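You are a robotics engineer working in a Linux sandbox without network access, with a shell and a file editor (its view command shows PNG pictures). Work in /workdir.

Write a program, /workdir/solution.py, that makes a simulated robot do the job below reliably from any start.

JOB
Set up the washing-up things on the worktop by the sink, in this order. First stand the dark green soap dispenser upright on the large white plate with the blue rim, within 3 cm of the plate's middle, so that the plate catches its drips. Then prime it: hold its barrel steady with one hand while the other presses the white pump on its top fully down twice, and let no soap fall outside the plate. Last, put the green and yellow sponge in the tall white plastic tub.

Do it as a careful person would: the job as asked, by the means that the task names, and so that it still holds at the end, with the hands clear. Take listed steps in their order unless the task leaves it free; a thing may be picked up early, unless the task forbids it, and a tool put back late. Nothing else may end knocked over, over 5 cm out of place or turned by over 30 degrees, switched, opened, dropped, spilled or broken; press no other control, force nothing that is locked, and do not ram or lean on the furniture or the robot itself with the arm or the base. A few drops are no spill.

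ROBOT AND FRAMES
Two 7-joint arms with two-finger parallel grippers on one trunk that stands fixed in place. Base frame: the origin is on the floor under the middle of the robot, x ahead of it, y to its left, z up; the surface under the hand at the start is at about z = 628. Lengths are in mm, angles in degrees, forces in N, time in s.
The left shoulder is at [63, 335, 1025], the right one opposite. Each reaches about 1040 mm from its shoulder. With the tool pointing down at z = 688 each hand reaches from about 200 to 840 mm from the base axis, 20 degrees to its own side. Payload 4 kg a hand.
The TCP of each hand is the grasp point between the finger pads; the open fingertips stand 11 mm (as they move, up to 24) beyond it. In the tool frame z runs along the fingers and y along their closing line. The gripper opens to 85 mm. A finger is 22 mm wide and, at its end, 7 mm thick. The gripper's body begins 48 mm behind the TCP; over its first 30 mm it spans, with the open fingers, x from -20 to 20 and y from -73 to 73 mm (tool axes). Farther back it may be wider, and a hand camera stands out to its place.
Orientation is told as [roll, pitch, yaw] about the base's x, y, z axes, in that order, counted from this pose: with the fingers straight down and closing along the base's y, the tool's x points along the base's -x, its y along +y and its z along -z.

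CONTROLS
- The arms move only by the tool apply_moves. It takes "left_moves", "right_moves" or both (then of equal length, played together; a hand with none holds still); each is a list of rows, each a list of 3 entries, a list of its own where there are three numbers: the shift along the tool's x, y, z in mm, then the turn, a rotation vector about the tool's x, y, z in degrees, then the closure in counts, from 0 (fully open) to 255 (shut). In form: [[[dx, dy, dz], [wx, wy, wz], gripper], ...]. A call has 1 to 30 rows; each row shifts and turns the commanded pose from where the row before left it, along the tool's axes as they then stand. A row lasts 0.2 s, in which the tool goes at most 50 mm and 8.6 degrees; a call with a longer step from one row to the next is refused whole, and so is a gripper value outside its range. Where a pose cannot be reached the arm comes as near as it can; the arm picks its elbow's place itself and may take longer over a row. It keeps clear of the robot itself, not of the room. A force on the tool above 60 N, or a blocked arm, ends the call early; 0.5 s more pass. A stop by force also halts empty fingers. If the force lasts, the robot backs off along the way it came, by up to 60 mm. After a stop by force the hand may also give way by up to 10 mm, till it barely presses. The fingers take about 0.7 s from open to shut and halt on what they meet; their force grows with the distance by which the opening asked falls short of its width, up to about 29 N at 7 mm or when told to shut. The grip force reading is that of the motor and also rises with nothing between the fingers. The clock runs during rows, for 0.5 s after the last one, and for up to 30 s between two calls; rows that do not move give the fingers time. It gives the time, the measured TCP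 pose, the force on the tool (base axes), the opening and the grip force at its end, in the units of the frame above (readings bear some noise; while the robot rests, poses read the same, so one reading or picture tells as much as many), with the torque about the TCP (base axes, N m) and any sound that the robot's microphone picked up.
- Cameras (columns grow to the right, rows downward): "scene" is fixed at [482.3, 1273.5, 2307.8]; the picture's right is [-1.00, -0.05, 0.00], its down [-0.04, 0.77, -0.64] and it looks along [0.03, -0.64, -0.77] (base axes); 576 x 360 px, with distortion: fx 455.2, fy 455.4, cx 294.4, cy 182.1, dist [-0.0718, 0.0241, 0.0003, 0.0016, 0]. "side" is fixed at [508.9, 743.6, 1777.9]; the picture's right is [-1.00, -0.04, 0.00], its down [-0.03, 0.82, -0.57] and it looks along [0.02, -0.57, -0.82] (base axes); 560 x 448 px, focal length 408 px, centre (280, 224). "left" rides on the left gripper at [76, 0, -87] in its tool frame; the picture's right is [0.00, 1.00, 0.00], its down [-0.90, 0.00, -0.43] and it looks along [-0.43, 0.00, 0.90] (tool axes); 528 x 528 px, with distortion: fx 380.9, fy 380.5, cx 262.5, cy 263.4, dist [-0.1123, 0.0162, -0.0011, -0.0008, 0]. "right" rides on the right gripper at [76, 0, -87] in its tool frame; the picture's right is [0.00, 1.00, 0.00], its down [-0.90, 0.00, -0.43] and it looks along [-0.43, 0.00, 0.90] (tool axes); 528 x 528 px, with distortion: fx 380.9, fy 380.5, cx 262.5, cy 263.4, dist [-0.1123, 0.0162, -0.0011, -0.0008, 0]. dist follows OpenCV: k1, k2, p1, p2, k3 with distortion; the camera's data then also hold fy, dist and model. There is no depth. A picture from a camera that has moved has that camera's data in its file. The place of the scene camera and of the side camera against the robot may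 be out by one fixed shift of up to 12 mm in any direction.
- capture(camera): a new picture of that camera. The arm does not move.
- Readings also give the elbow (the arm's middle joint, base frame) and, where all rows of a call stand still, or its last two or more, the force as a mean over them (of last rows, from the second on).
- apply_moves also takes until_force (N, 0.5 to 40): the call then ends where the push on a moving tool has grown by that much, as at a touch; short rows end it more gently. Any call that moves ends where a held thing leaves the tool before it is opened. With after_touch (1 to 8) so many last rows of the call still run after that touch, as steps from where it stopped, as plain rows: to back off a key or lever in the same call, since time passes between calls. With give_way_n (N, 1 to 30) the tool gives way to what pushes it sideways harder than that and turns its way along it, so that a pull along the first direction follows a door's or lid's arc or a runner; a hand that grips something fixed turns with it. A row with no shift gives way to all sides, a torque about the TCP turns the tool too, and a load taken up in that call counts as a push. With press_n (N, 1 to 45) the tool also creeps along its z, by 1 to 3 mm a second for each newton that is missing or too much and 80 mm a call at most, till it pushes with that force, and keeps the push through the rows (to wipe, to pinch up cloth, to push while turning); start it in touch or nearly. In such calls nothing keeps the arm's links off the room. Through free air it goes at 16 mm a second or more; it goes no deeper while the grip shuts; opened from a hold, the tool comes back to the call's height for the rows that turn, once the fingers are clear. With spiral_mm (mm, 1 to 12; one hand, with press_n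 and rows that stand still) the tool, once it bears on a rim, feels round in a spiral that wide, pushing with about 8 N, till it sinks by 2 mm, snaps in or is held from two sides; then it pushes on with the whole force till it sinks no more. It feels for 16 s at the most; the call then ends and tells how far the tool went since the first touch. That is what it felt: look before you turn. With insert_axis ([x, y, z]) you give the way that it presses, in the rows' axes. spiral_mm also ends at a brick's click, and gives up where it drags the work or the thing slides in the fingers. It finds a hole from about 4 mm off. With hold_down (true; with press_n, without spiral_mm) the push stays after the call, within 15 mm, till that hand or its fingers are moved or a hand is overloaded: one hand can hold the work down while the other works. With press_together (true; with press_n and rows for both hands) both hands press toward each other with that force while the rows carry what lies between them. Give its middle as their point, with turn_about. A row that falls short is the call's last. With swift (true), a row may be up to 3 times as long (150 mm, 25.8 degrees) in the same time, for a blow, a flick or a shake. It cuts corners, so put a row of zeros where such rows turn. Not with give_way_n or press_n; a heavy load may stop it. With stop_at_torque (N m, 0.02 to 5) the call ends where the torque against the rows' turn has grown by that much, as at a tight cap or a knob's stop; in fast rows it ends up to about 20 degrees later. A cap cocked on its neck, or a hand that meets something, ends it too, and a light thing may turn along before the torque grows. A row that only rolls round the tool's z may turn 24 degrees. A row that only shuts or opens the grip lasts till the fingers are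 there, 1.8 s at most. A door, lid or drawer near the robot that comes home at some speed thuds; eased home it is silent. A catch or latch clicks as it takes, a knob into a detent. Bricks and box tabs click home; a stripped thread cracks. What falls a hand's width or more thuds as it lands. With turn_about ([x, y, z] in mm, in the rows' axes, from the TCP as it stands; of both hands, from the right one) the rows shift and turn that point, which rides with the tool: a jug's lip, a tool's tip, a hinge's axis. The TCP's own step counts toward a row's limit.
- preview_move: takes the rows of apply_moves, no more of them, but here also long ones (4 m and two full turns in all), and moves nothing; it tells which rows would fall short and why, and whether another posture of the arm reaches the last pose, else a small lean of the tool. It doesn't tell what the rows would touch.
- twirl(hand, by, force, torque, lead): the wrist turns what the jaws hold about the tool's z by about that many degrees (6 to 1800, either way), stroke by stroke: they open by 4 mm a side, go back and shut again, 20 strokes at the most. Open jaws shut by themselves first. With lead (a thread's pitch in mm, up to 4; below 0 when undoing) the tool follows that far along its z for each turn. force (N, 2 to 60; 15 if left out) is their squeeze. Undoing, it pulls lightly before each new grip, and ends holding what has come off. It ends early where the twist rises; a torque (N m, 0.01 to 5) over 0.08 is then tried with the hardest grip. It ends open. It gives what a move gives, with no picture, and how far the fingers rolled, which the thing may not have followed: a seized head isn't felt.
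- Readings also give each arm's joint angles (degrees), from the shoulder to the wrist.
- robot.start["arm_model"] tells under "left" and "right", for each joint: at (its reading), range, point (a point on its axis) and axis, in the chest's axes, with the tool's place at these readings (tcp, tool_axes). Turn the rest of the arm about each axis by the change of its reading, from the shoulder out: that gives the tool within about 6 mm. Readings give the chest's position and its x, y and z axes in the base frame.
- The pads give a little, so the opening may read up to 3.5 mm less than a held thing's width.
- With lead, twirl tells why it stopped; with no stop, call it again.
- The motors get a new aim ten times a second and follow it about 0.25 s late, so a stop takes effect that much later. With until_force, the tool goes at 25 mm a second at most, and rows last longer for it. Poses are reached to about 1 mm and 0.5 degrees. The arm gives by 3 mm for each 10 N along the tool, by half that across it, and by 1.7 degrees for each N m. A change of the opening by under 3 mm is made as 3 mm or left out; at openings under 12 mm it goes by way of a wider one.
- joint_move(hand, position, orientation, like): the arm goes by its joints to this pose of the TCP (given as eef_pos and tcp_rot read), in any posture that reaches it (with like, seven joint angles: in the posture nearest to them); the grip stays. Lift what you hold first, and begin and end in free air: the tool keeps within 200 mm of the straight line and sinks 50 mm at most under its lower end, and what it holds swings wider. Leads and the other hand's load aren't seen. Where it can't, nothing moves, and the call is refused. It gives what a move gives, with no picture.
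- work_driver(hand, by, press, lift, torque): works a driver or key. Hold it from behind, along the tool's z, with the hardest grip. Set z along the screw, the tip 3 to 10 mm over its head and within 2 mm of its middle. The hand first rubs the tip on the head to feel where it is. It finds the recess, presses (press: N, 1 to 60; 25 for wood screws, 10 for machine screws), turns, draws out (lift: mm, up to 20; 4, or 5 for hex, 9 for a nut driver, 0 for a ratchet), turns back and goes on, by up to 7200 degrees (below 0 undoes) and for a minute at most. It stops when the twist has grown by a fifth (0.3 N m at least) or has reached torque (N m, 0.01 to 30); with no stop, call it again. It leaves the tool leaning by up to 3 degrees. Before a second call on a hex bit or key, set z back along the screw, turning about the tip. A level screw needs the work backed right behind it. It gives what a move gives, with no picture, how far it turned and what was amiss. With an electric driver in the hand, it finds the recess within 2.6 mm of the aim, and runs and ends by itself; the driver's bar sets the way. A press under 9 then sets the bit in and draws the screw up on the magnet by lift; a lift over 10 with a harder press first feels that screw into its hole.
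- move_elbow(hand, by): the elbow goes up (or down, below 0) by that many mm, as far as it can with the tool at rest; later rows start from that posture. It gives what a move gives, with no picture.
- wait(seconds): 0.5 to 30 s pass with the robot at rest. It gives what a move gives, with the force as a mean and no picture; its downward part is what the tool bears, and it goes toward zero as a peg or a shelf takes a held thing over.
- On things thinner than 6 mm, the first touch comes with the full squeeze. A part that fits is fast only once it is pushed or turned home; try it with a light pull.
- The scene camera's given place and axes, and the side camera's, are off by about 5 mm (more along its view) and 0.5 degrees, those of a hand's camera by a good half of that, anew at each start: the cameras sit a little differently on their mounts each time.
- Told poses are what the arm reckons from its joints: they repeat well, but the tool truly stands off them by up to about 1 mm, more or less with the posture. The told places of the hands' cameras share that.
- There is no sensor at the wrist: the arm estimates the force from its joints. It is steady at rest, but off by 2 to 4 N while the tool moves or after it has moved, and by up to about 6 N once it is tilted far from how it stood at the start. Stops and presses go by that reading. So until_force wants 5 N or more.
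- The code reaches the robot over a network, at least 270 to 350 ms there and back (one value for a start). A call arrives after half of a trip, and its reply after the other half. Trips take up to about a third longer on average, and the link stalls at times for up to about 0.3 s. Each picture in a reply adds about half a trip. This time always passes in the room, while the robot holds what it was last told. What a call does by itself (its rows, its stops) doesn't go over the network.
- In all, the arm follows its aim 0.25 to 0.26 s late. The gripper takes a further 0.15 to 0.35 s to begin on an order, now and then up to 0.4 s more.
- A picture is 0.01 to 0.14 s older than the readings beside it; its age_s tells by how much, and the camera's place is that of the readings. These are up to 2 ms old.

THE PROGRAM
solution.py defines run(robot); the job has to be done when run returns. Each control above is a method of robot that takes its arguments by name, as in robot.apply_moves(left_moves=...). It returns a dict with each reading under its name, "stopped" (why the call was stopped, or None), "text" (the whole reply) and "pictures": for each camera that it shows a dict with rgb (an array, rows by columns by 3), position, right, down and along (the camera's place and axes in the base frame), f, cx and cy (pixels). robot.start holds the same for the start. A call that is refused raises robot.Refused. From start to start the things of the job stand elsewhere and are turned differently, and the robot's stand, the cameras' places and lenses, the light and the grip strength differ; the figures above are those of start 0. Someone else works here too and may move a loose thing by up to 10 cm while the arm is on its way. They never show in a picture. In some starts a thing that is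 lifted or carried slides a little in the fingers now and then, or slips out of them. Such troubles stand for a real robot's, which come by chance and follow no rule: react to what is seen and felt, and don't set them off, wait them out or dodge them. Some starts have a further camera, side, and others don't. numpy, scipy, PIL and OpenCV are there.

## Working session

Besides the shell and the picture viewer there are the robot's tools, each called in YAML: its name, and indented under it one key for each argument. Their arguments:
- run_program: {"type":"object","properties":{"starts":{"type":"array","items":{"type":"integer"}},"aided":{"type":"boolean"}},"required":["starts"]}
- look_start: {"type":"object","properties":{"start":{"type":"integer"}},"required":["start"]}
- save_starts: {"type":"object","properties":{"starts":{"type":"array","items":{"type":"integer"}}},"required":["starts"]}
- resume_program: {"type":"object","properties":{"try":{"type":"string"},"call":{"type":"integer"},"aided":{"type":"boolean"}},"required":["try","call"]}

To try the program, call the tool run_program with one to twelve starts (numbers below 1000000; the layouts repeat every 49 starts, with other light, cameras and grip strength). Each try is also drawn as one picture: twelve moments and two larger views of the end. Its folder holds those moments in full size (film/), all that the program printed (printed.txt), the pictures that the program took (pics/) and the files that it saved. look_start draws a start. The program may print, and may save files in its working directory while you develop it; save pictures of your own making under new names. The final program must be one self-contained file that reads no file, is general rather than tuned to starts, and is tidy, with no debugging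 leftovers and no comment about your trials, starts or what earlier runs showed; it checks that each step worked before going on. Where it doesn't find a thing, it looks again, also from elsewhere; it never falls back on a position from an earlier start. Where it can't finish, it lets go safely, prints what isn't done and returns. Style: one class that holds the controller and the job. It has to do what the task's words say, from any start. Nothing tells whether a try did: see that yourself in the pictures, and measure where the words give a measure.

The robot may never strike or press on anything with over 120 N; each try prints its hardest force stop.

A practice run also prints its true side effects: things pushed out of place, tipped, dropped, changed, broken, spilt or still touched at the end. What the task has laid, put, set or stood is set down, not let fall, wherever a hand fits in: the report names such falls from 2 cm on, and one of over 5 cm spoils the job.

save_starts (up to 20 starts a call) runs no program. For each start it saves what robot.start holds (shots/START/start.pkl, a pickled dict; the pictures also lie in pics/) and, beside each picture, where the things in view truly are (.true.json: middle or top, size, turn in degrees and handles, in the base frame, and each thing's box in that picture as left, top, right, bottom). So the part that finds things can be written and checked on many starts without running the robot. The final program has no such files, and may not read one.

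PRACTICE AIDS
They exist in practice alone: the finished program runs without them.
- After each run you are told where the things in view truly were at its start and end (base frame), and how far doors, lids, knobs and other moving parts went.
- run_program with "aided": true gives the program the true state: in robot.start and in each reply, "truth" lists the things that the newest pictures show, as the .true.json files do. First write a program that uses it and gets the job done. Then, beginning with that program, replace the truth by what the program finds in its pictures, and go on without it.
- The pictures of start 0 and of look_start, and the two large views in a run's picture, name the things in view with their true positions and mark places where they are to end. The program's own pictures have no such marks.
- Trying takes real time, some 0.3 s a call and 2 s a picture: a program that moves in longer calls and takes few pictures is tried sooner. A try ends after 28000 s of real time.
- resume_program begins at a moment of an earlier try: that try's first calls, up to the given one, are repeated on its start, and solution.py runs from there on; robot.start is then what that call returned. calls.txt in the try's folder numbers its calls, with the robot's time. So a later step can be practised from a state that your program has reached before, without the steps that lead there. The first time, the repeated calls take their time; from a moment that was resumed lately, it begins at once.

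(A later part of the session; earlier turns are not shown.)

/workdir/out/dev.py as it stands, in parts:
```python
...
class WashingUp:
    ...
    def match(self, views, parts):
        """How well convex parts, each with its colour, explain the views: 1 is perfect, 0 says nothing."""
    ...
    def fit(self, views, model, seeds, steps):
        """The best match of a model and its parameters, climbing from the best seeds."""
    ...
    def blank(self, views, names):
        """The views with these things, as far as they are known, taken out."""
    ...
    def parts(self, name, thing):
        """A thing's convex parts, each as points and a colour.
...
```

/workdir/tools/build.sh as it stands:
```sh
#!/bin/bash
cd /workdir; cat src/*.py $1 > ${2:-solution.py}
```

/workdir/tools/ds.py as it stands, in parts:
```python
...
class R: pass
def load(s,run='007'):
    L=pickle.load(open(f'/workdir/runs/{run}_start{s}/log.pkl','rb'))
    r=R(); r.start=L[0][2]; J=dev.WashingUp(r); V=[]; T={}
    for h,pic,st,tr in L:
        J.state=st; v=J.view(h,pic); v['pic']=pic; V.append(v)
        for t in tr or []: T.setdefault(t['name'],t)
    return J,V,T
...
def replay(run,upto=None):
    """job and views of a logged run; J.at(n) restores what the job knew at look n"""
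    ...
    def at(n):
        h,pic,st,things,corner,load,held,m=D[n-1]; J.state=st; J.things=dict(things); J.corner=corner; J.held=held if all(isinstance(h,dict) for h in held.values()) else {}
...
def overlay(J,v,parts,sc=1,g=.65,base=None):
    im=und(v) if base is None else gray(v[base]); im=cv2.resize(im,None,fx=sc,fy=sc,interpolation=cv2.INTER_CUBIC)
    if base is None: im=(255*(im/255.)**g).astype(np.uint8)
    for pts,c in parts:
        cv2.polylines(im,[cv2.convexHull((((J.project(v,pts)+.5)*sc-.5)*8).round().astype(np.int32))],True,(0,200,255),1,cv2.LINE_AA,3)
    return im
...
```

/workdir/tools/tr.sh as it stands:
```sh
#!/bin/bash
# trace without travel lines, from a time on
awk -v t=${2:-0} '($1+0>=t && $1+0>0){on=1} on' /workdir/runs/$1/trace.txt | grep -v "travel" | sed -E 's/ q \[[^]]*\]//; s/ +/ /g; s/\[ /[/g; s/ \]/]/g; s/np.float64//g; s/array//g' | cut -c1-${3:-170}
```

```bash
cd /workdir && head -c 1500 runs/012_start119/printed.txt; echo; tools/tr.sh 011_start135; grep "blocked" -B3 runs/011_start135/trace.txt | cut -c1-200
```

```text
every row is in reach
73.8 [636.2 126.4 933.4  33.9  71.2] [636.1 127.6 933.3  34.   71.3] [-4.5, 1.4, -4.1] [-0.06, -0.15, -0.4] [ 35.  47. -10. 107. -13. -47.  13.] [316.0, -159.0, 1311.9] None
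75.1 [650.6 161.9 932.1  35.3  71.1] [650.4 163.  931.9  35.5  71.2] [-3.3, 1.5, -6.7] [0.02, -0.44, -0.23] [ 36.  50.  -9. 100. -13. -42.  14.] [320.1, -145.1, 1299.0] None
77.1 [664.9 197.3 930.8  36.7  70.9] [664.8 197.8 931.6  36.7  70.9] [-1.8, 2.3, -5.6] [-0.07, -0.19, -0.16] [ 38.  52.  -9.  93. -14. -37.  16.] [323.1, -130.9, 1286.0] None
78.3 [679.3 232.8 929.5  38.   70.8] [679.1 233.8 930.8  38.   70.6] [-4.2, 0.8, -6.5] [-0.1, -0.26, -0.09] [ 40.  55.  -8.  85. -16. -31.  17.] [326.0, -114.0, 1269.0] None
79.5 [693.6 268.2 928.2  39.4  70.6] [692.8 269.2 928.9  39.4  70.8] [-3.1, 0.5, -7.1] [0.19, -0.49, -0.1] [ 42.  58.  -6.  77. -17. -27.  18.] [329.1, -96.0, 1249.0] None
80.7 [708.  303.7 926.9  40.8  70.5] [707.9 305.  928.5  40.7  70.7] [-3.3, -0.1, -7.0] [0.22, -0.47, 0.02] [ 44.  62.  -5.  67. -18. -20.  20.] [330.9, -78.0, 1225.1] None
82.0 [722.3 339.1 925.6  42.2  70.3] [722.8 339.8 927.2  42.   70.3] [-3.7, 1.0, -5.8] [0.04, -0.4, -0.21] [ 46.  66.  -2.  56. -21. -13.  20.] [331.9, -57.9, 1196.9] None
83.2 [736.7 374.6 924.3  43.6  70.2] [736.5 375.5 926.6  43.6  70.3] [-5.3, 0.3, -3.9] [0.0, -0.59, -0.32] [ 49.  71.   4.  43. -25.  -5.  20.] [327.9, -34.0, 1159.0] None
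85.0 [751. 410. 923.  45.  70.] [748.4 407.1 887.4  44.9  68.1] [-1.9, -0.1, -3.7] [0.26, -0
look 3 left
look 4 left
look 5 left
look 6 right
look 7 right
 find plate True [597.8 562. 810.] 0.91 
 find dispenser True [814.1 -159.8 814.] 0.77 (-180, ([0., 0., 1.]))
 find tub True [801.4 12.8 810.] 0.87 
 find sponge True [586.9 294.7 826.] 0.88 (92, ([0., 0., 1.]))
 find glass True [700.4 161.9 810.] 0.54 
 find bowl True [817.3 -280.5 814.] 0.7 
look 8 left
 find plate True [597.8 562.1 810.] 0.95 
 on plate None
look 9 right
 find dispenser True [820.1 -129.5 814.] 0.81 (-180, ([-0., 0., 1.]))
RECOVER the dispenser is no longer where it was stand_dispenser/grip_barrel
59.0 recover/let_go/set_gap l [551.2 542. 1145.8 22.9 15.2] F [1.8, -0.2, 0.5] g 85.3 0.0 
60.0 recover/let_go/set_gap r [743.9 -127.3 881.9 -24.9 80.] F [0.8, 1.6, 4.5] g 85.3 0.0 
look 10 left
 find plate True [597.8 562.2 810.] 0.95 
 on plate None
look 11 right
 find dispenser True [817.3 -129.6 814.] 0.81 (-178, ([-0., 0., 1.]))
look 12 left
 find plate True [597.9 562. 810.] 0.95 
 on plate None
look 13 right
 find dispenser True [821.5 -127.6 814.] 0.76 (-177, ([-0., 0., 1.]))
80.2 stand_dispenser/grip_barrel/slide r [815.5 -131.1 881.9 25.1 79.8] F [-1.6, -0.1, 0.8] g 85.3 0.0 
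82.2 grip_barrel/take_hold/set_gap r [815.2 -131.2 882. 25.1 80.3] F [-1.8, -0.1, 1.3] g 72.7 26.4 
83.6 run/stand_dispenser/slide r [815.2 -131.9 897.8 25.1 80.] F [0.0, 1.3, -4.2] g 72.7 26.8 
89.9 stand_dispenser/carry/slide r [580.7 148.9 931.9 50.3 81.3] F [-1.4, -0.5, -4.9] g 72.7 26.6 
95.6 stand_dispenser/carry/slide r [587.9 545.7 885.4 59.7 77.6] F [-1.2, 0.6, -1.1] g 72.7 26.5 stopped in row 21 (right hand): the arm was blocked; the commanded pose i
RECOVER the right hand did not get through (stopped in row 21 (right hand): the arm was blocked; the commanded pose is now the measured one) stand_dispenser/carry/slide
96.6 recover/let_go/set_gap l [550.9 542.8 1146.7 22.9 15.2] F [2.6, -0.3, 0.6] g 85.3 0.0 
103.0 put_back/carry/slide r [573.8 146.3 917.1 41.6 79.8] F [-1.9, 1.7, -5.0] g 72.7 26.9 
108.1 put_back/carry/slide r [814.3 -131.6 906.5 25. 80.1] F [-1.1, 1.5, -3.7] g 72.7 27.1 
111.3 recover/put_back/slide r [816. -130.8 887.6 25. 80.1] F [-0.7, 1.8, -0.5] g 72.7 25.7 stopped in row 12 (right hand): the force on the tool changed by as much as wa
112.7 recover/let_go/set_gap r [815.9 -131.2 887.5 25. 80.3] F [-1.5, 0.8, 1.3] g 85.3 0.0 
114.9 recover/back_off/slide r [742.4 -165.6 913.1 24.9 80.4] F [0.5, 1.6, 0.7] g 85.3 0.0 
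look 14 left
 find plate True [588.2 533.3 810.] 0.94 
look 15 left
 find plate True [588.5 533.3 810.] 0.93 
 on plate None
look 16 right
 find dispenser True [835.5 -118.8 814.] 0.8 (-161, ([-0., 0., 1.]))
look 17 left
 find plate True [588. 532.9 810.] 0.93 
 on plate None
look 18 right
 find dispenser True [839.3 -118. 814.] 0.82 (-163, ([-0., 0., 1.]))
132.0 stand_dispenser/grip_barrel/slide r [833.2 -120.3 891.9 9.7 87.] F [-0.4, 1.7, 2.3] g 85.3 0.0 
134.0 grip_barrel/take_hold/set_gap r [833. -119.6 892.4 9.7 87.4] F [-0.1, 1.2, 2.9] g 72.0 26.9 
135.5 run/stand_dispenser/slide r [829.5 -119.4 898.2 9.8 86.2] F [-4.4, 1.6, -9.1] g 72.0 27.0 
136.5 run/stand_dispenser/slide r [829.6 -119.4 898.1 9.8 86.3] F [-9.1, 1.5, -9.7] g 72.0 27.1 
142.7 stand_dispenser/carry/slide r [603.7 120.7 951.6 34.3 86.8] F [-1.0, 0.0, -3.3] g 72.0 27.3 
148.2 stand_dispenser/carry/slide r [584.9 527.4 896.4 50.1 85.1] F [-0.7, 1.3, -2.3] g 72.0 27.4 stopped in row 21 (right hand): the arm was blocked; the commanded pose 
RECOVER the right hand did not get through (stopped in row 21 (right hand): the arm was blocked; the commanded pose is now the measured one) stand_dispenser/carry/slide
149.3 recover/let_go/set_gap l [540.5 515.5 1146. 20.6 15.1] F [2.4, 0.4, 0.5] g 85.3 0.1 
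156.1 put_back/carry/slide r [587.8 115.1 925.4 37.4 87.8] F [-1.1, 0.3, -4.0] g 72.0 26.5 
161.3 put_back/carry/slide r [826.5 -116. 912.2 10.1 86.9] F [-13.6, 2.0, -3.2] g 72.0 26.8 
162.3 put_back/carry/slide r [826.8 -115.8 912.4 10.1 86.3] F [-24.3, 4.5, -5.4] g 72.0 27.0 
163.8 recover/put_back/slide r [828.5 -115.3 911.9 10.1 86.6] F [0.2, 0.1, -1.8] g 71.6 26.8 stopped in row 3 (right hand): the force on the tool changed by as much as wa
165.3 recover/let_go/set_gap r [828.3 -115.6 912.7 10.1 86.6] F [0.2, 1.3, 2.0] g 85.3 0.1 
167.7 recover/back_off/slide r [749.1 -129.9 911.9 10.2 86.5] F [1.3, 1.0, 2.0] g 85.3 0.2 
82.2 grip_barrel/take_hold/set_gap r [ 815.2 -131.2  882.    25.1   80.3] F [-1.8, -0.1, 1.3] g 72.7 26.4 q [  8  61   0  97  20 -60  -7]  
83.6 run/stand_dispenser/slide r [ 815.2 -131.9  897.8   25.1   80. ] F [0.0, 1.3, -4.2] g 72.7 26.8 q [  8  59   0  98  20 -58  -7]  
89.9 stand_dispenser/carry/slide r [580.7 148.9 931.9  50.3  81.3] F [-1.4, -0.5, -4.9] g 72.7 26.6 q [ 29  53 -10 114  14 -66   4]  
95.6 stand_dispenser/carry/slide r [587.9 545.7 885.4  59.7  77.6] F [-1.2, 0.6, -1.1] g 72.7 26.5 q [ 57  88 -10  20   2  -5   8] stopped in row 21 (right hand): the arm was blocked; the commanded po
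RECOVER the right hand did not get through (stopped in row 21 (right hand): the arm was blocked; the commanded pose is now the measured one) stand_dispenser/carry/slide
--
135.5 run/stand_dispenser/slide r [ 829.5 -119.4  898.2    9.8   86.2] F [-4.4, 1.6, -9.1] g 72.0 27.0 q [ 19  64   0  95 -10 -65   3]  
136.5 run/stand_dispenser/slide r [ 829.6 -119.4  898.1    9.8   86.3] F [-9.1, 1.5, -9.7] g 72.0 27.1 q [ 19  64   0  95 -10 -65   3]  
142.7 stand_dispenser/carry/slide r [603.7 120.7 951.6  34.3  86.8] F [-1.0, 0.0, -3.3] g 72.0 27.3 q [ 38  54  -8 115  -9 -76   9]  
148.2 stand_dispenser/carry/slide r [584.9 527.4 896.4  50.1  85.1] F [-0.7, 1.3, -2.3] g 72.0 27.4 q [ 61  85  -6  31 -28 -25  31] stopped in row 21 (right hand): the arm was blocked; the commanded p
RECOVER the right hand did not get through (stopped in row 21 (right hand): the arm was blocked; the commanded pose is now the measured one) stand_dispenser/carry/slide
```

```bash
cd /workdir && tools/tr.sh 011_start144 170 | head -70; tools/tr.sh 009_start21 55 | head -14; cat tools/lk.py tools/ds.py
```

```text
170.3 prime/press_pump/nudge l [586.9 188.5 988. -0.4 0.8] F [-5.1, 0.6, 32.5] g 0.0 15.7 
173.4 prime/press_pump/nudge l [586.9 189.7 1017. -0.4 0.1] F [0.1, -1.0, -4.3] g 0.0 18.9 
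175.7 run/prime/press_pump l [586.8 189.7 1016.5 -0.4 0.] F [0.1, -1.0, -4.3] g 0.0 19.2 
178.6 run/run/prime l [586.8 189.6 1016.5 -0.4 0.] F [0.1, -1.0, -4.4] g 0.0 19.6 
180.2 run/prime/slide l [584.7 189. 1047.1 0.1 0.] F [-0.7, 0.9, -1.9] g 0.0 19.5 
181.6 prime/let_go/set_gap r [583.4 187.7 882.3 49.9 69.9] F [-0.3, -0.3, 0.2] g 85.0 0.1 
183.8 run/prime/slide r [535.1 129.8 882.2 49.9 69.9] F [-0.1, -0.4, -0.3] g 85.0 0.0 
185.8 run/prime/set_gap l [584.8 189.1 1046.7 0.1 0.] F [-0.7, 0.8, -2.0] g 84.7 0.1 
look 15 left
 find plate True [587.3 189.4 810.] 0.86 
 on plate (([585.8, 190.2, 818.]), (0.69), 95)
look 16 left
 find tub True [714.5 -91.8 810.] 0.76 
look 17 left
 find sponge True [295.7 83.6 826.] 0.93 (102, ([0., 0., 1.]))
look 18 left
 find sponge True [295.6 84. 826.] 0.92 (102, ([0., 0., 1.]))
219.4 stand_sponge/grip_sponge/set_gap l [299.5 67.2 913.1 -78.1 -20.1] F [-1.1, 0.6, -0.3] g 84.7 0.2 
222.1 stand_sponge/grip_sponge/slide l [298.9 67.4 837.4 -78. -19.8] F [1.2, 0.7, -0.6] g 84.7 0.1 
223.7 grip_sponge/take_hold/set_gap l [299.2 67.2 839.1 -78. -19.7] F [0.3, 0.5, 2.5] g 52.1 5.8 
225.3 stand_sponge/grip_sponge/slide l [298.9 67. 863.2 -78. -19.7] F [-0.2, 0.5, -0.9] g 51.4 5.0 
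look 19 left
 holds True 0.7
233.4 stand_sponge/carry/slide l [377.4 137.3 898.6 -98.5 70.1] F [4.2, -2.7, 0.1] g 51.4 4.7 
look 20 left
 holds True 0.64
236.0 stow_sponge/stand_sponge/slide l [377.7 135.9 874.6 -97.9 70.5] F [3.9, -1.8, -1.2] g 51.4 4.1 
237.4 stand_sponge/let_go/set_gap l [377.7 136. 874.6 -97.9 70.4] F [3.8, -1.7, -1.4] g 78.8 0.1 
239.8 stow_sponge/stand_sponge/slide l [384.9 196.5 918.9 -97.9 70.3] F [6.3, -1.0, -0.3] g 78.8 0.0 
241.2 stow_sponge/stand_sponge/set_gap l [384.8 196.3 918.8 -97.9 70.] F [4.8, -3.8, 0.3] g 85.0 0.0 
look 21 left
 find sponge True [374.5 125.7 856.5] 0.77 (0, ([1., 0., 0.]))
look 22 left
 find sponge True [375.9 125.8 856.5] 0.88 (0, ([1., 0., 0.]))
260.2 put_sponge_in_tub/grip_sponge/set_gap l [374.4 125.9 978.3 -11.5 -31.9] F [1.1, -1.4, -1.5] g 52.5 0.0 
262.6 put_sponge_in_tub/grip_sponge/slide l [375.5 125.8 907.5 -12. -32.1] F [0.1, 0.8, -1.9] g 52.5 0.1 
264.3 grip_sponge/take_hold/set_gap l [375.9 125.7 908.3 -11.8 -32.1] F [0.9, -1.0, -1.3] g 21.3 4.9 
265.9 put_sponge_in_tub/grip_sponge/slide l [375.7 126.3 933.1 -11.8 -32.1] F [1.0, -0.9, -0.5] g 21.3 5.0 
look 23 left
 holds True 0.84
272.2 put_sponge_in_tub/carry/slide l [480.3 78.3 1017.8 46. -46.4] F [3.3, -4.2, -0.7] g 21.3 5.0 
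277.1 put_sponge_in_tub/carry/slide l [705. -62. 1054.2 108.3 -61.9] F [4.4, -1.1, -0.6] g 21.3 5.0 
look 24 left
 find tub False [714.5 -91.8 810.] 0.76 
look 25 left
 holds True 0.8
282.6 put_sponge_in_tub/carry/slide l [703.8 -61.4 1054.2 108. -62.] F [4.4, 0.1, -1.2] g 21.3 5.1 
look 26 left
 find tub False [714.5 -91.8 810.] 0.76 
look 27 left
 holds True 0.73
287.9 put_sponge_in_tub/carry/slide l [705.1 -61.4 1053.8 108.2 -61.8] F [2.7, -0.7, 0.9] g 21.3 4.9 
look 28 left
 find tub False [714.5 -91.8 810.] 0.76 
look 29 left
 holds True 0.76
293.5 put_sponge_in_tub/carry/slide l [704.9 -61.1 1053.3 108.1 -62.2] F [4.1, 1.2, -1.2] g 21.3 5.0 
look 30 left
 find tub False [714.5 -91.8 810.] 0.76 
RECOVER the tub was not found under the sponge stow_sponge/put_sponge_in_tub
look 31 left
 holds True 0.82
300.5 put_back/carry/slide l [478.8 71.1 1020.4 49.7 -46.7] F [2.8, -1.7, -2.7] g 21.3 5.0 
305.3 put_back/carry/slide l [376. 126.2 932.8 -11.7 -32.] F [1.3, -0.1, -2.5] g 21.3 5.0 
308.5 recover/put_back/slide l [376.7 125.6 906.6 -11.7 -32.1] F [1.6, -1.4, -0.3] g 21.3 4.7 
310.3 recover/let_go/set_gap l [376.6 125.7 906.1 -12.2 -32.1] F [-1.1, -1.0, -2.3] g 85.0 0.1 
311.4 recover/let_go/set_gap r [329.6 -335. 1150.4 -0.2 40.1] F [1.1, -1.1, -1.4] g 85.0 0.1 
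look 32 left
 find tub True [714.4 -91.6 810.] 0.76 
look 33 left
look 9 right
 find dispenser True [836.6 -94.1 814.] 0.8 (60, ([0., 0., 1.]))
59.5 stand_dispenser/grip_barrel/slide r [829. -95.8 882.2 15. 80.2] F [-1.0, -0.2, 0.6] g 85.2 0.1 
61.7 grip_barrel/take_hold/set_gap r [828.6 -96.2 882.5 14.9 80.3] F [-0.6, -0.1, 1.4] g 72.4 39.5 
63.5 run/stand_dispenser/slide r [825.9 -96.1 893.9 15. 79.2] F [-2.9, -0.5, -10.5] g 72.4 39.8 
71.9 stand_dispenser/carry/slide r [672.7 326.1 938.4 36.6 80.3] F [-0.6, -0.3, -3.6] g 72.4 39.8 
73.8 stand_dispenser/carry/slide r [736.3 389.4 912.8 44.8 78.9] F [1.8, 0.5, -2.9] g 72.4 39.8 
"""montage of logged looks: run cols scale n n n (append o for overlays)"""
import sys; sys.path.insert(0,'/workdir/tools')
from ds import *
run,cols,sc=sys.argv[1],int(sys.argv[2]),float(sys.argv[3]); ims=[]
ns=sys.argv[4:]
J,V=replay(run,max(int(n.rstrip('o')) for n in ns))
for a in ns:
    n=int(a.rstrip('o')); J.at(n)
    parts=[p for k,t in J.things.items() for p in J.parts(k,t) if np.all((p[0]-J.eye(V[n]))@V[n]['matrix'][2]>20)] if a.endswith('o') else []
    im=overlay(J,V[n],parts,1,.8)[30:570,30:570]; im=cv2.resize(im,None,fx=sc,fy=sc,interpolation=cv2.INTER_AREA); cv2.putText(im,str(n),(5,18),0,.6,(0,255,255),2); ims.append(im)
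while len(ims)%cols: ims.append(ims[0]*0)
cv2.imwrite('/workdir/out/a.png',np.vstack([np.hstack(ims[i:i+cols]) for i in range(0,len(ims),cols)]))
import sys,pickle,cv2,numpy as np,time
sys.path[:0]=['/workdir/tools','/workdir/out']
from rect import hs,vs
import dev
np.set_printoptions(precision=1,suppress=True,linewidth=170)
STARTS=(5,46,31,37,21,1,9,32,23,67,89,124)
class R: pass
def load(s,run='007'):
    L=pickle.load(open(f'/workdir/runs/{run}_start{s}/log.pkl','rb'))
    r=R(); r.start=L[0][2]; J=dev.WashingUp(r); V=[]; T={}
    for h,pic,st,tr in L:
        J.state=st; v=J.view(h,pic); v['pic']=pic; V.append(v)
        for t in tr or []: T.setdefault(t['name'],t)
    return J,V,T
def und(v):
    p=v['pic']; K=np.array([[p['f'],0,p['cx']],[0,p['fy'],p['cy']],[0,0,1]])
    g=cv2.initUndistortRectifyMap(K,p['dist'],None,dev.PINHOLE,(600,600),cv2.CV_32FC1)
    return cv2.remap(p['rgb'][:,:,::-1].copy(),*g,cv2.INTER_LINEAR)
def gray(m): return np.repeat(((m+1)*127).astype(np.uint8)[...,None],3,2)
import glob
def replay(run,upto=None):
    """job and views of a logged run; J.at(n) restores what the job knew at look n"""
    fs=sorted(glob.glob(f'/workdir/runs/{run}/look*.pkl'))[:upto]; D=[pickle.load(open(f,'rb')) for f in fs]
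    r=R(); r.start=D[0][2]; J=dev.WashingUp(r); V={}
    def at(n):
        h,pic,st,things,corner,load,held,m=D[n-1]; J.state=st; J.things=dict(things); J.corner=corner; J.held=held if all(isinstance(h,dict) for h in held.values()) else {}
    for n,d in enumerate(D,1):
        at(n); V[n]=J.view(d[0],d[1]); V[n]['pic']=d[1]
    J.at=at
    return J,V
def overlay(J,v,parts,sc=1,g=.65,base=None):
    im=und(v) if base is None else gray(v[base]); im=cv2.resize(im,None,fx=sc,fy=sc,interpolation=cv2.INTER_CUBIC)
    if base is None: im=(255*(im/255.)**g).astype(np.uint8)
    for pts,c in parts:
        cv2.polylines(im,[cv2.convexHull((((J.project(v,pts)+.5)*sc-.5)*8).round().astype(np.int32))],True,(0,200,255),1,cv2.LINE_AA,3)
    return im
from scipy.spatial.transform import Rotation
def disp(x,y,z,yaw): return {'place':np.array([x,y,z],float),'axes':Rotation.from_euler('z',yaw-90,degrees=True).as_matrix()}
```

```bash
cd /workdir && tools/build.sh "" out/dev.py && python tools/lk.py 011_start144 2 0.9 16o 24o 24 23
```

```text
(no output)
```

View /workdir/out/a.png

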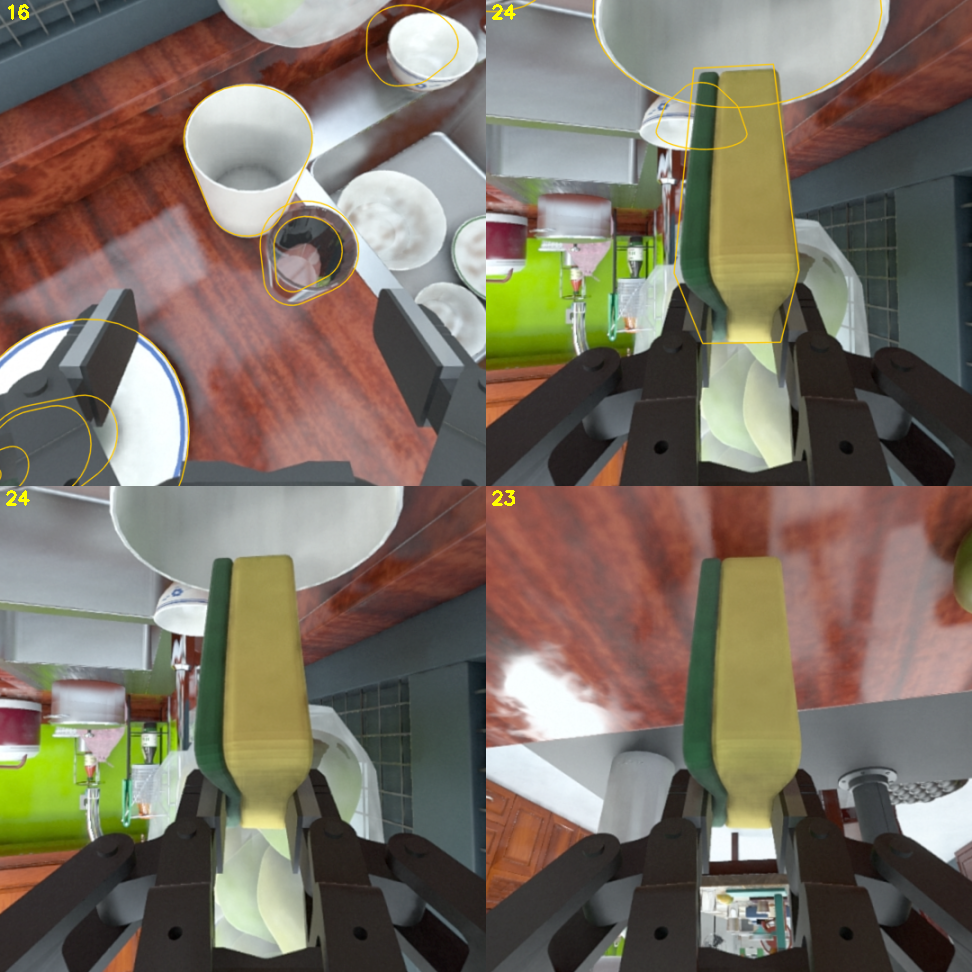

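```bash
cd /workdir && cat > /tmp/a.py <<'EOF'
import sys; sys.path.insert(0,'/workdir/tools')
from ds import *
for run in ('011_start119','011_start135','009_start21'):
    print(run, pickle.load(open(f'/workdir/runs/{run}/look09.pkl','rb'))[4])
J,V=replay('011_start144',24); J.at(24)
views=J.blank([V[24]],['sponge','plate','dispenser'])
t=J.things['tub']['place']
m=lambda x,y:J.parts('tub',{'place':np.array([x,y,810.])})
print(t,J.match(views,m(*t[:2])),J.fit(views,m,[t[:2]],(10,10)))
for d in ((20,0),(-20,0),(0,20),(0,-20),(50,0),(0,50),(0,-50)): print(d,J.match(views,m(*(t[:2]+d))))
J,V=replay('011_start119',17); J.at(17)
c=J.corner
im=overlay(J,V[17],[(np.array([[c[0]+x,y,810+z] for y in (-200,-100,0)]),0) for x,z in ((570,112),(570,95),(577,112),(600,0))]+J.parts('dispenser',J.things['dispenser']),1.5,.55)
cv2.imwrite('/workdir/out/a.png',im)
EOF
python /tmp/a.py
```

```text
011_start119 [299. -45.]
011_start135 [301. -46.]
009_start21 [299. -47.]
[714.5 -91.8 810. ] 0.2771294446834984 (np.float64(0.5598713054857205), array([719.8, -92.6]))
(20, 0) 0.4253756599745231
(-20, 0) 0.02950263559739036
(0, 20) 0.26725056431751026
(0, -20) 0.22880738286926017
(50, 0) 0.31605027940437624
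(0, 50) 0.18530491931538987
(0, -50) 0.11549911014303965
```

View /workdir/out/a.png

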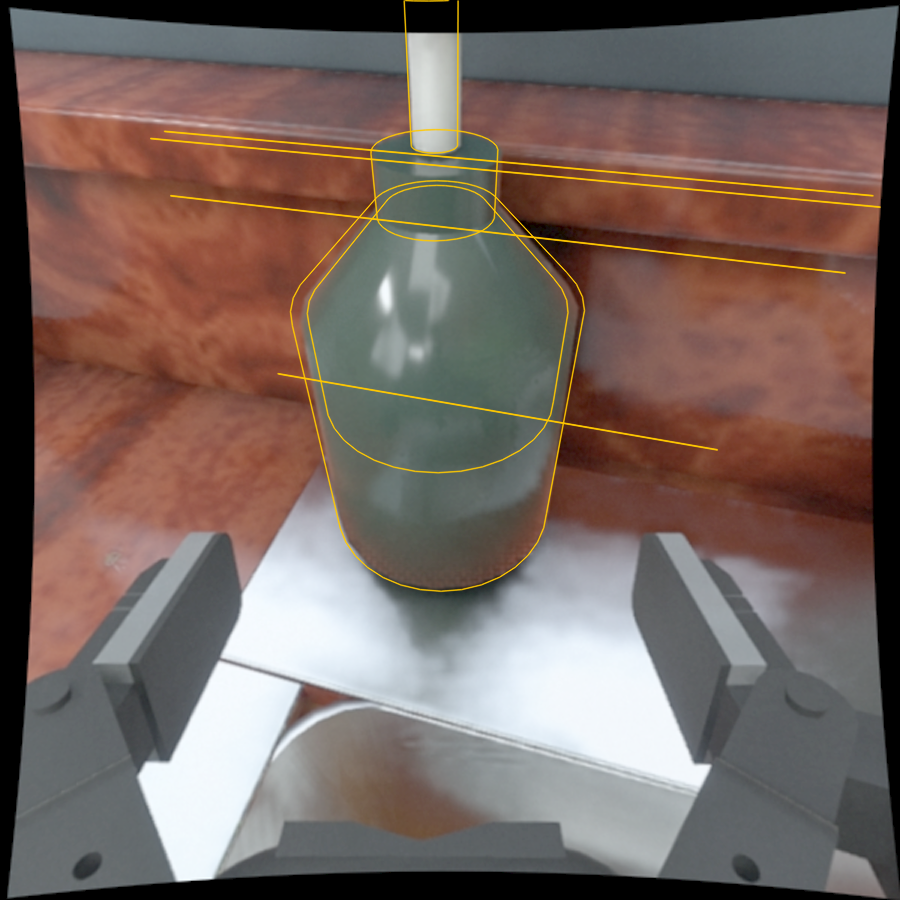

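```bash
cd /workdir && for r in 010_start0 010_start12 010_start8 011_start107 011_start113 011_start147 011_start144; do echo $r; grep "find tub True" runs/$r/trace.txt | sed -E 's/ +/ /g' | head -4 | tr '\n' ' '; echo; s=${r##*start}; python - <<EOF
import json,glob
s=$s%49
for f in glob.glob(f'/workdir/shots/{s}/pics/*scene.true.json')+glob.glob(f'/workdir/shots/{s}/*scene.true.json'):
    d=json.load(open(f)); d=d if isinstance(d,list) else d.get('things',d)
    for t in d:
        if t['name']=='white tub': print('   true',t.get('middle'))
EOF
grep "put_sponge_in_tub/carry" runs/$r/trace.txt | tail -1 | sed -E 's/ +/ /g' | cut -c1-90; done; cat tools/off.py
```

```text
010_start0
 find tub True [753.4 178.5 810. ] 0.78   find tub True [753.5 179. 810. ] 0.89   find tub True [754.5 178.9 810. ] 0.88  
   true None
010_start12
 find tub True [804.7 173.6 810. ] 0.75   find tub True [805.6 174. 810. ] 0.88   find tub True [805.7 173.9 810. ] 0.79  
   true None
118.2 put_sponge_in_tub/carry/slide l [ 789.2 175.7 1040.2 -3. 26.8] F [-0.2, -0.3, -0.4] 
010_start8
 find tub True [757.1 152.3 810. ] 0.84   find tub True [758.6 152.6 810. ] 0.91   find tub True [760.5 151.3 810. ] 0.81  
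   true None
120.5 put_sponge_in_tub/carry/slide l [ 744.7 163.6 1040.3 -36.8 27.1] F [-1.3, 1.7, -1.5]
011_start107
 find tub True [741.5 -60.9 810. ] 0.89   find tub True [741.7 -61.1 810. ] 0.81   find tub True [742.6 -60.9 810. ] 0.63  
   true None
232.8 put_sponge_in_tub/carry/slide l [ 731.5 -47.3 1056.2 126.4 -37. ] F [-1.3, 1.5, -1.2
011_start113
 find tub True [755. -27.9 810. ] 0.83   find tub True [755.9 -28.6 810. ] 0.9   find tub True [755.5 -26.5 810. ] 0.61  
   true None
283.3 put_sponge_in_tub/carry/slide l [ 746.2 -20.9 1056. 137.6 -36.9] F [1.4, -1.7, -0.8]
011_start147
 find tub True [757.7 175.8 810. ] 0.72   find tub True [759.1 175.3 810. ] 0.84   find tub True [757. 176.6 810. ] 0.66  
   true None
271.5 put_sponge_in_tub/carry/slide l [ 768.9 173.9 1053.6 -9.3 22.4] F [-1.9, 0.5, -0.1] 
011_start144
 find tub True [714.8 -90.3 810. ] 0.75   find tub True [714.5 -91.8 810. ] 0.76   find tub True [714.4 -91.6 810. ] 0.76   find tub True [714.5 -91.7 810. ] 0.75  
   true None
434.8 put_sponge_in_tub/carry/slide l [ 698.9 -63.9 1053.9 120. -61.9] F [2.5, 1.2, -1.2] 
"""offline check of the planning on the true layouts"""
import sys,os,time,traceback; sys.path[:0]=['/workdir/tools','/workdir/out']
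import numpy as np; np.set_printoptions(precision=0,suppress=True,linewidth=150)
from scipy.spatial.transform import Rotation
from fake import Fake; from lay import layout; import dev, pickle
def world(s):
    T=layout(s); limes=[t for k,t in T.items() if isinstance(k,tuple)]
    lime=max((t['centre'] for t in limes),key=lambda c:c[0])
    corner=np.array(lime[:2])-(170,245)+(1.5,4)
    for n,r in (('dish brush',(99,606)),('opened fish sauce bottle',(469,706)),('mung bean jar',(459,826)),('bag of chayote',(494,-24)),('rice bowl',(514,-236))):
        if n in T: corner=np.array(T[n]['centre'][:2])-r
    corner=np.array({31:(300,-95),37:(300,-46),21:(300,-46),1:(251,-96),9:(301,-146),32:(251,-96)}.get(s,corner),float)
    if 'sink tap spout' in T: corner=np.array(T['sink tap spout']['pivot'][:2])-(499,-421)
    W={}
    for n,k in (('plate','dinner plate'),('tub','white tub'),('glass','tall glass')):
        if k in T: W[n]={'place':np.array([*T[k]['centre'][:2],810.])}
    W['bowl']={'place':np.array([*(corner+(516,-235)),814.])}
    d=T['dish soap dispenser']; W['dispenser']={'place':np.array([*d['centre'][:2],814.]),'axes':Rotation.from_euler('z',d['yaw']-90,degrees=True).as_matrix()}
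    c=np.array(T['sponge']['corners']); e=max((c[1]-c[0],c[2]-c[1]),key=np.linalg.norm)
    W['sponge']={'place':np.array([*T['sponge']['centre'][:2],826.]),'axes':Rotation.from_euler('z',np.arctan2(e[1],e[0])).as_matrix()}
    cl=[(*(corner+p),r,810,850) for p,r in (((169,241),23),((119,181),23),((107,510),27),((102,554),26),((99,606),26))]
    return corner,W,cl
class Off(dev.WashingUp):
    def look(s,hand): s.last_view[hand]=None
    def view(s,h,p): return None
    def find_corner(s,v): s.corner=s.W[0]; s.bags=list(np.add(dev.BAGS,(*s.corner,0,810,810))); return True
    def find_clutter(s,v): s.clutter=s.W[2]
    def find(s,name,v):
        if name not in s.things and name in s.W[1]: s.things[name]=s.W[1][name]
        return True
    def find_on_plate(s,v): return s.things['dispenser']
    def set_gap(s,h,g):
        r=super().set_gap(h,g)
        if s.want: s.robot.s[h+'_finger_gap']=s.want; s.robot.hold[h]=s.want; s.want=None; return s.gap(h)
        s.robot.hold[h]=0; s.robot.s[h+'_finger_gap']=g; return g
    want=None
    def holds(s,h): return True
    def see_sponge_in_tub(s,v): return True
    def take_hold(s,h,n,a,w):
        s.want=w; super().take_hold(h,n,a,w); s.log.append(f'{n[:1]}{s.pose(h)[3:]}')
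    def let_go(s,h,g=85.):
        n=s.held[h]["name"]; t=s.things[n]['place']; p=s.bag_push(s.placed(s.hand_with_load(h),*s.tool(h)))
        s.log.append(f'>{s.pose(h)[3:]}'+(f'z{t[2]-855:.0f},d{np.linalg.norm((s.pose(h)-s.held[h]["from"])[:2]):.0f}' if n=='sponge' else f'o{np.linalg.norm((t-s.things["plate"]["place"])[:2]):.0f}')+(f'BAG{p:.0f}' if p>8 else '')); super().let_go(h,g)
    def slide(s,h,*c,**k):
        if 'until_force' in k and h=='right': c=[s.shifted(c[0],up=14)]
        super().slide(h,*c,**k); return 'until_force' in k
    def press_pump(s): s.strokes+=1; s.log.append(f'P{s.pose("left")[3:]}' if s.strokes==1 else '')
def trial(k,W=None):
    r=Fake(k%60); J=Off(r); r.job=J; J.W=W or world(k); J.log=[]; t=time.time()
    try: J.survey(); J.stand_dispenser(); J.prime(); J.stow_sponge(); J.check_plate(); res='ok'
    except dev.Setback as e: res='FAIL '+str(e)+' @'+'/'.join(f.name for f in traceback.extract_tb(e.__traceback__)[1:4])
    print(k,res,r.n,f'{time.time()-t:.0f}s',' '.join(J.log).replace('.','').replace('  ',' ').replace('[ ','['),flush=True)
    return J
if __name__=='__main__':
  for k in (list(map(int,sys.argv[1:])) or range(49)): trial(k)
```

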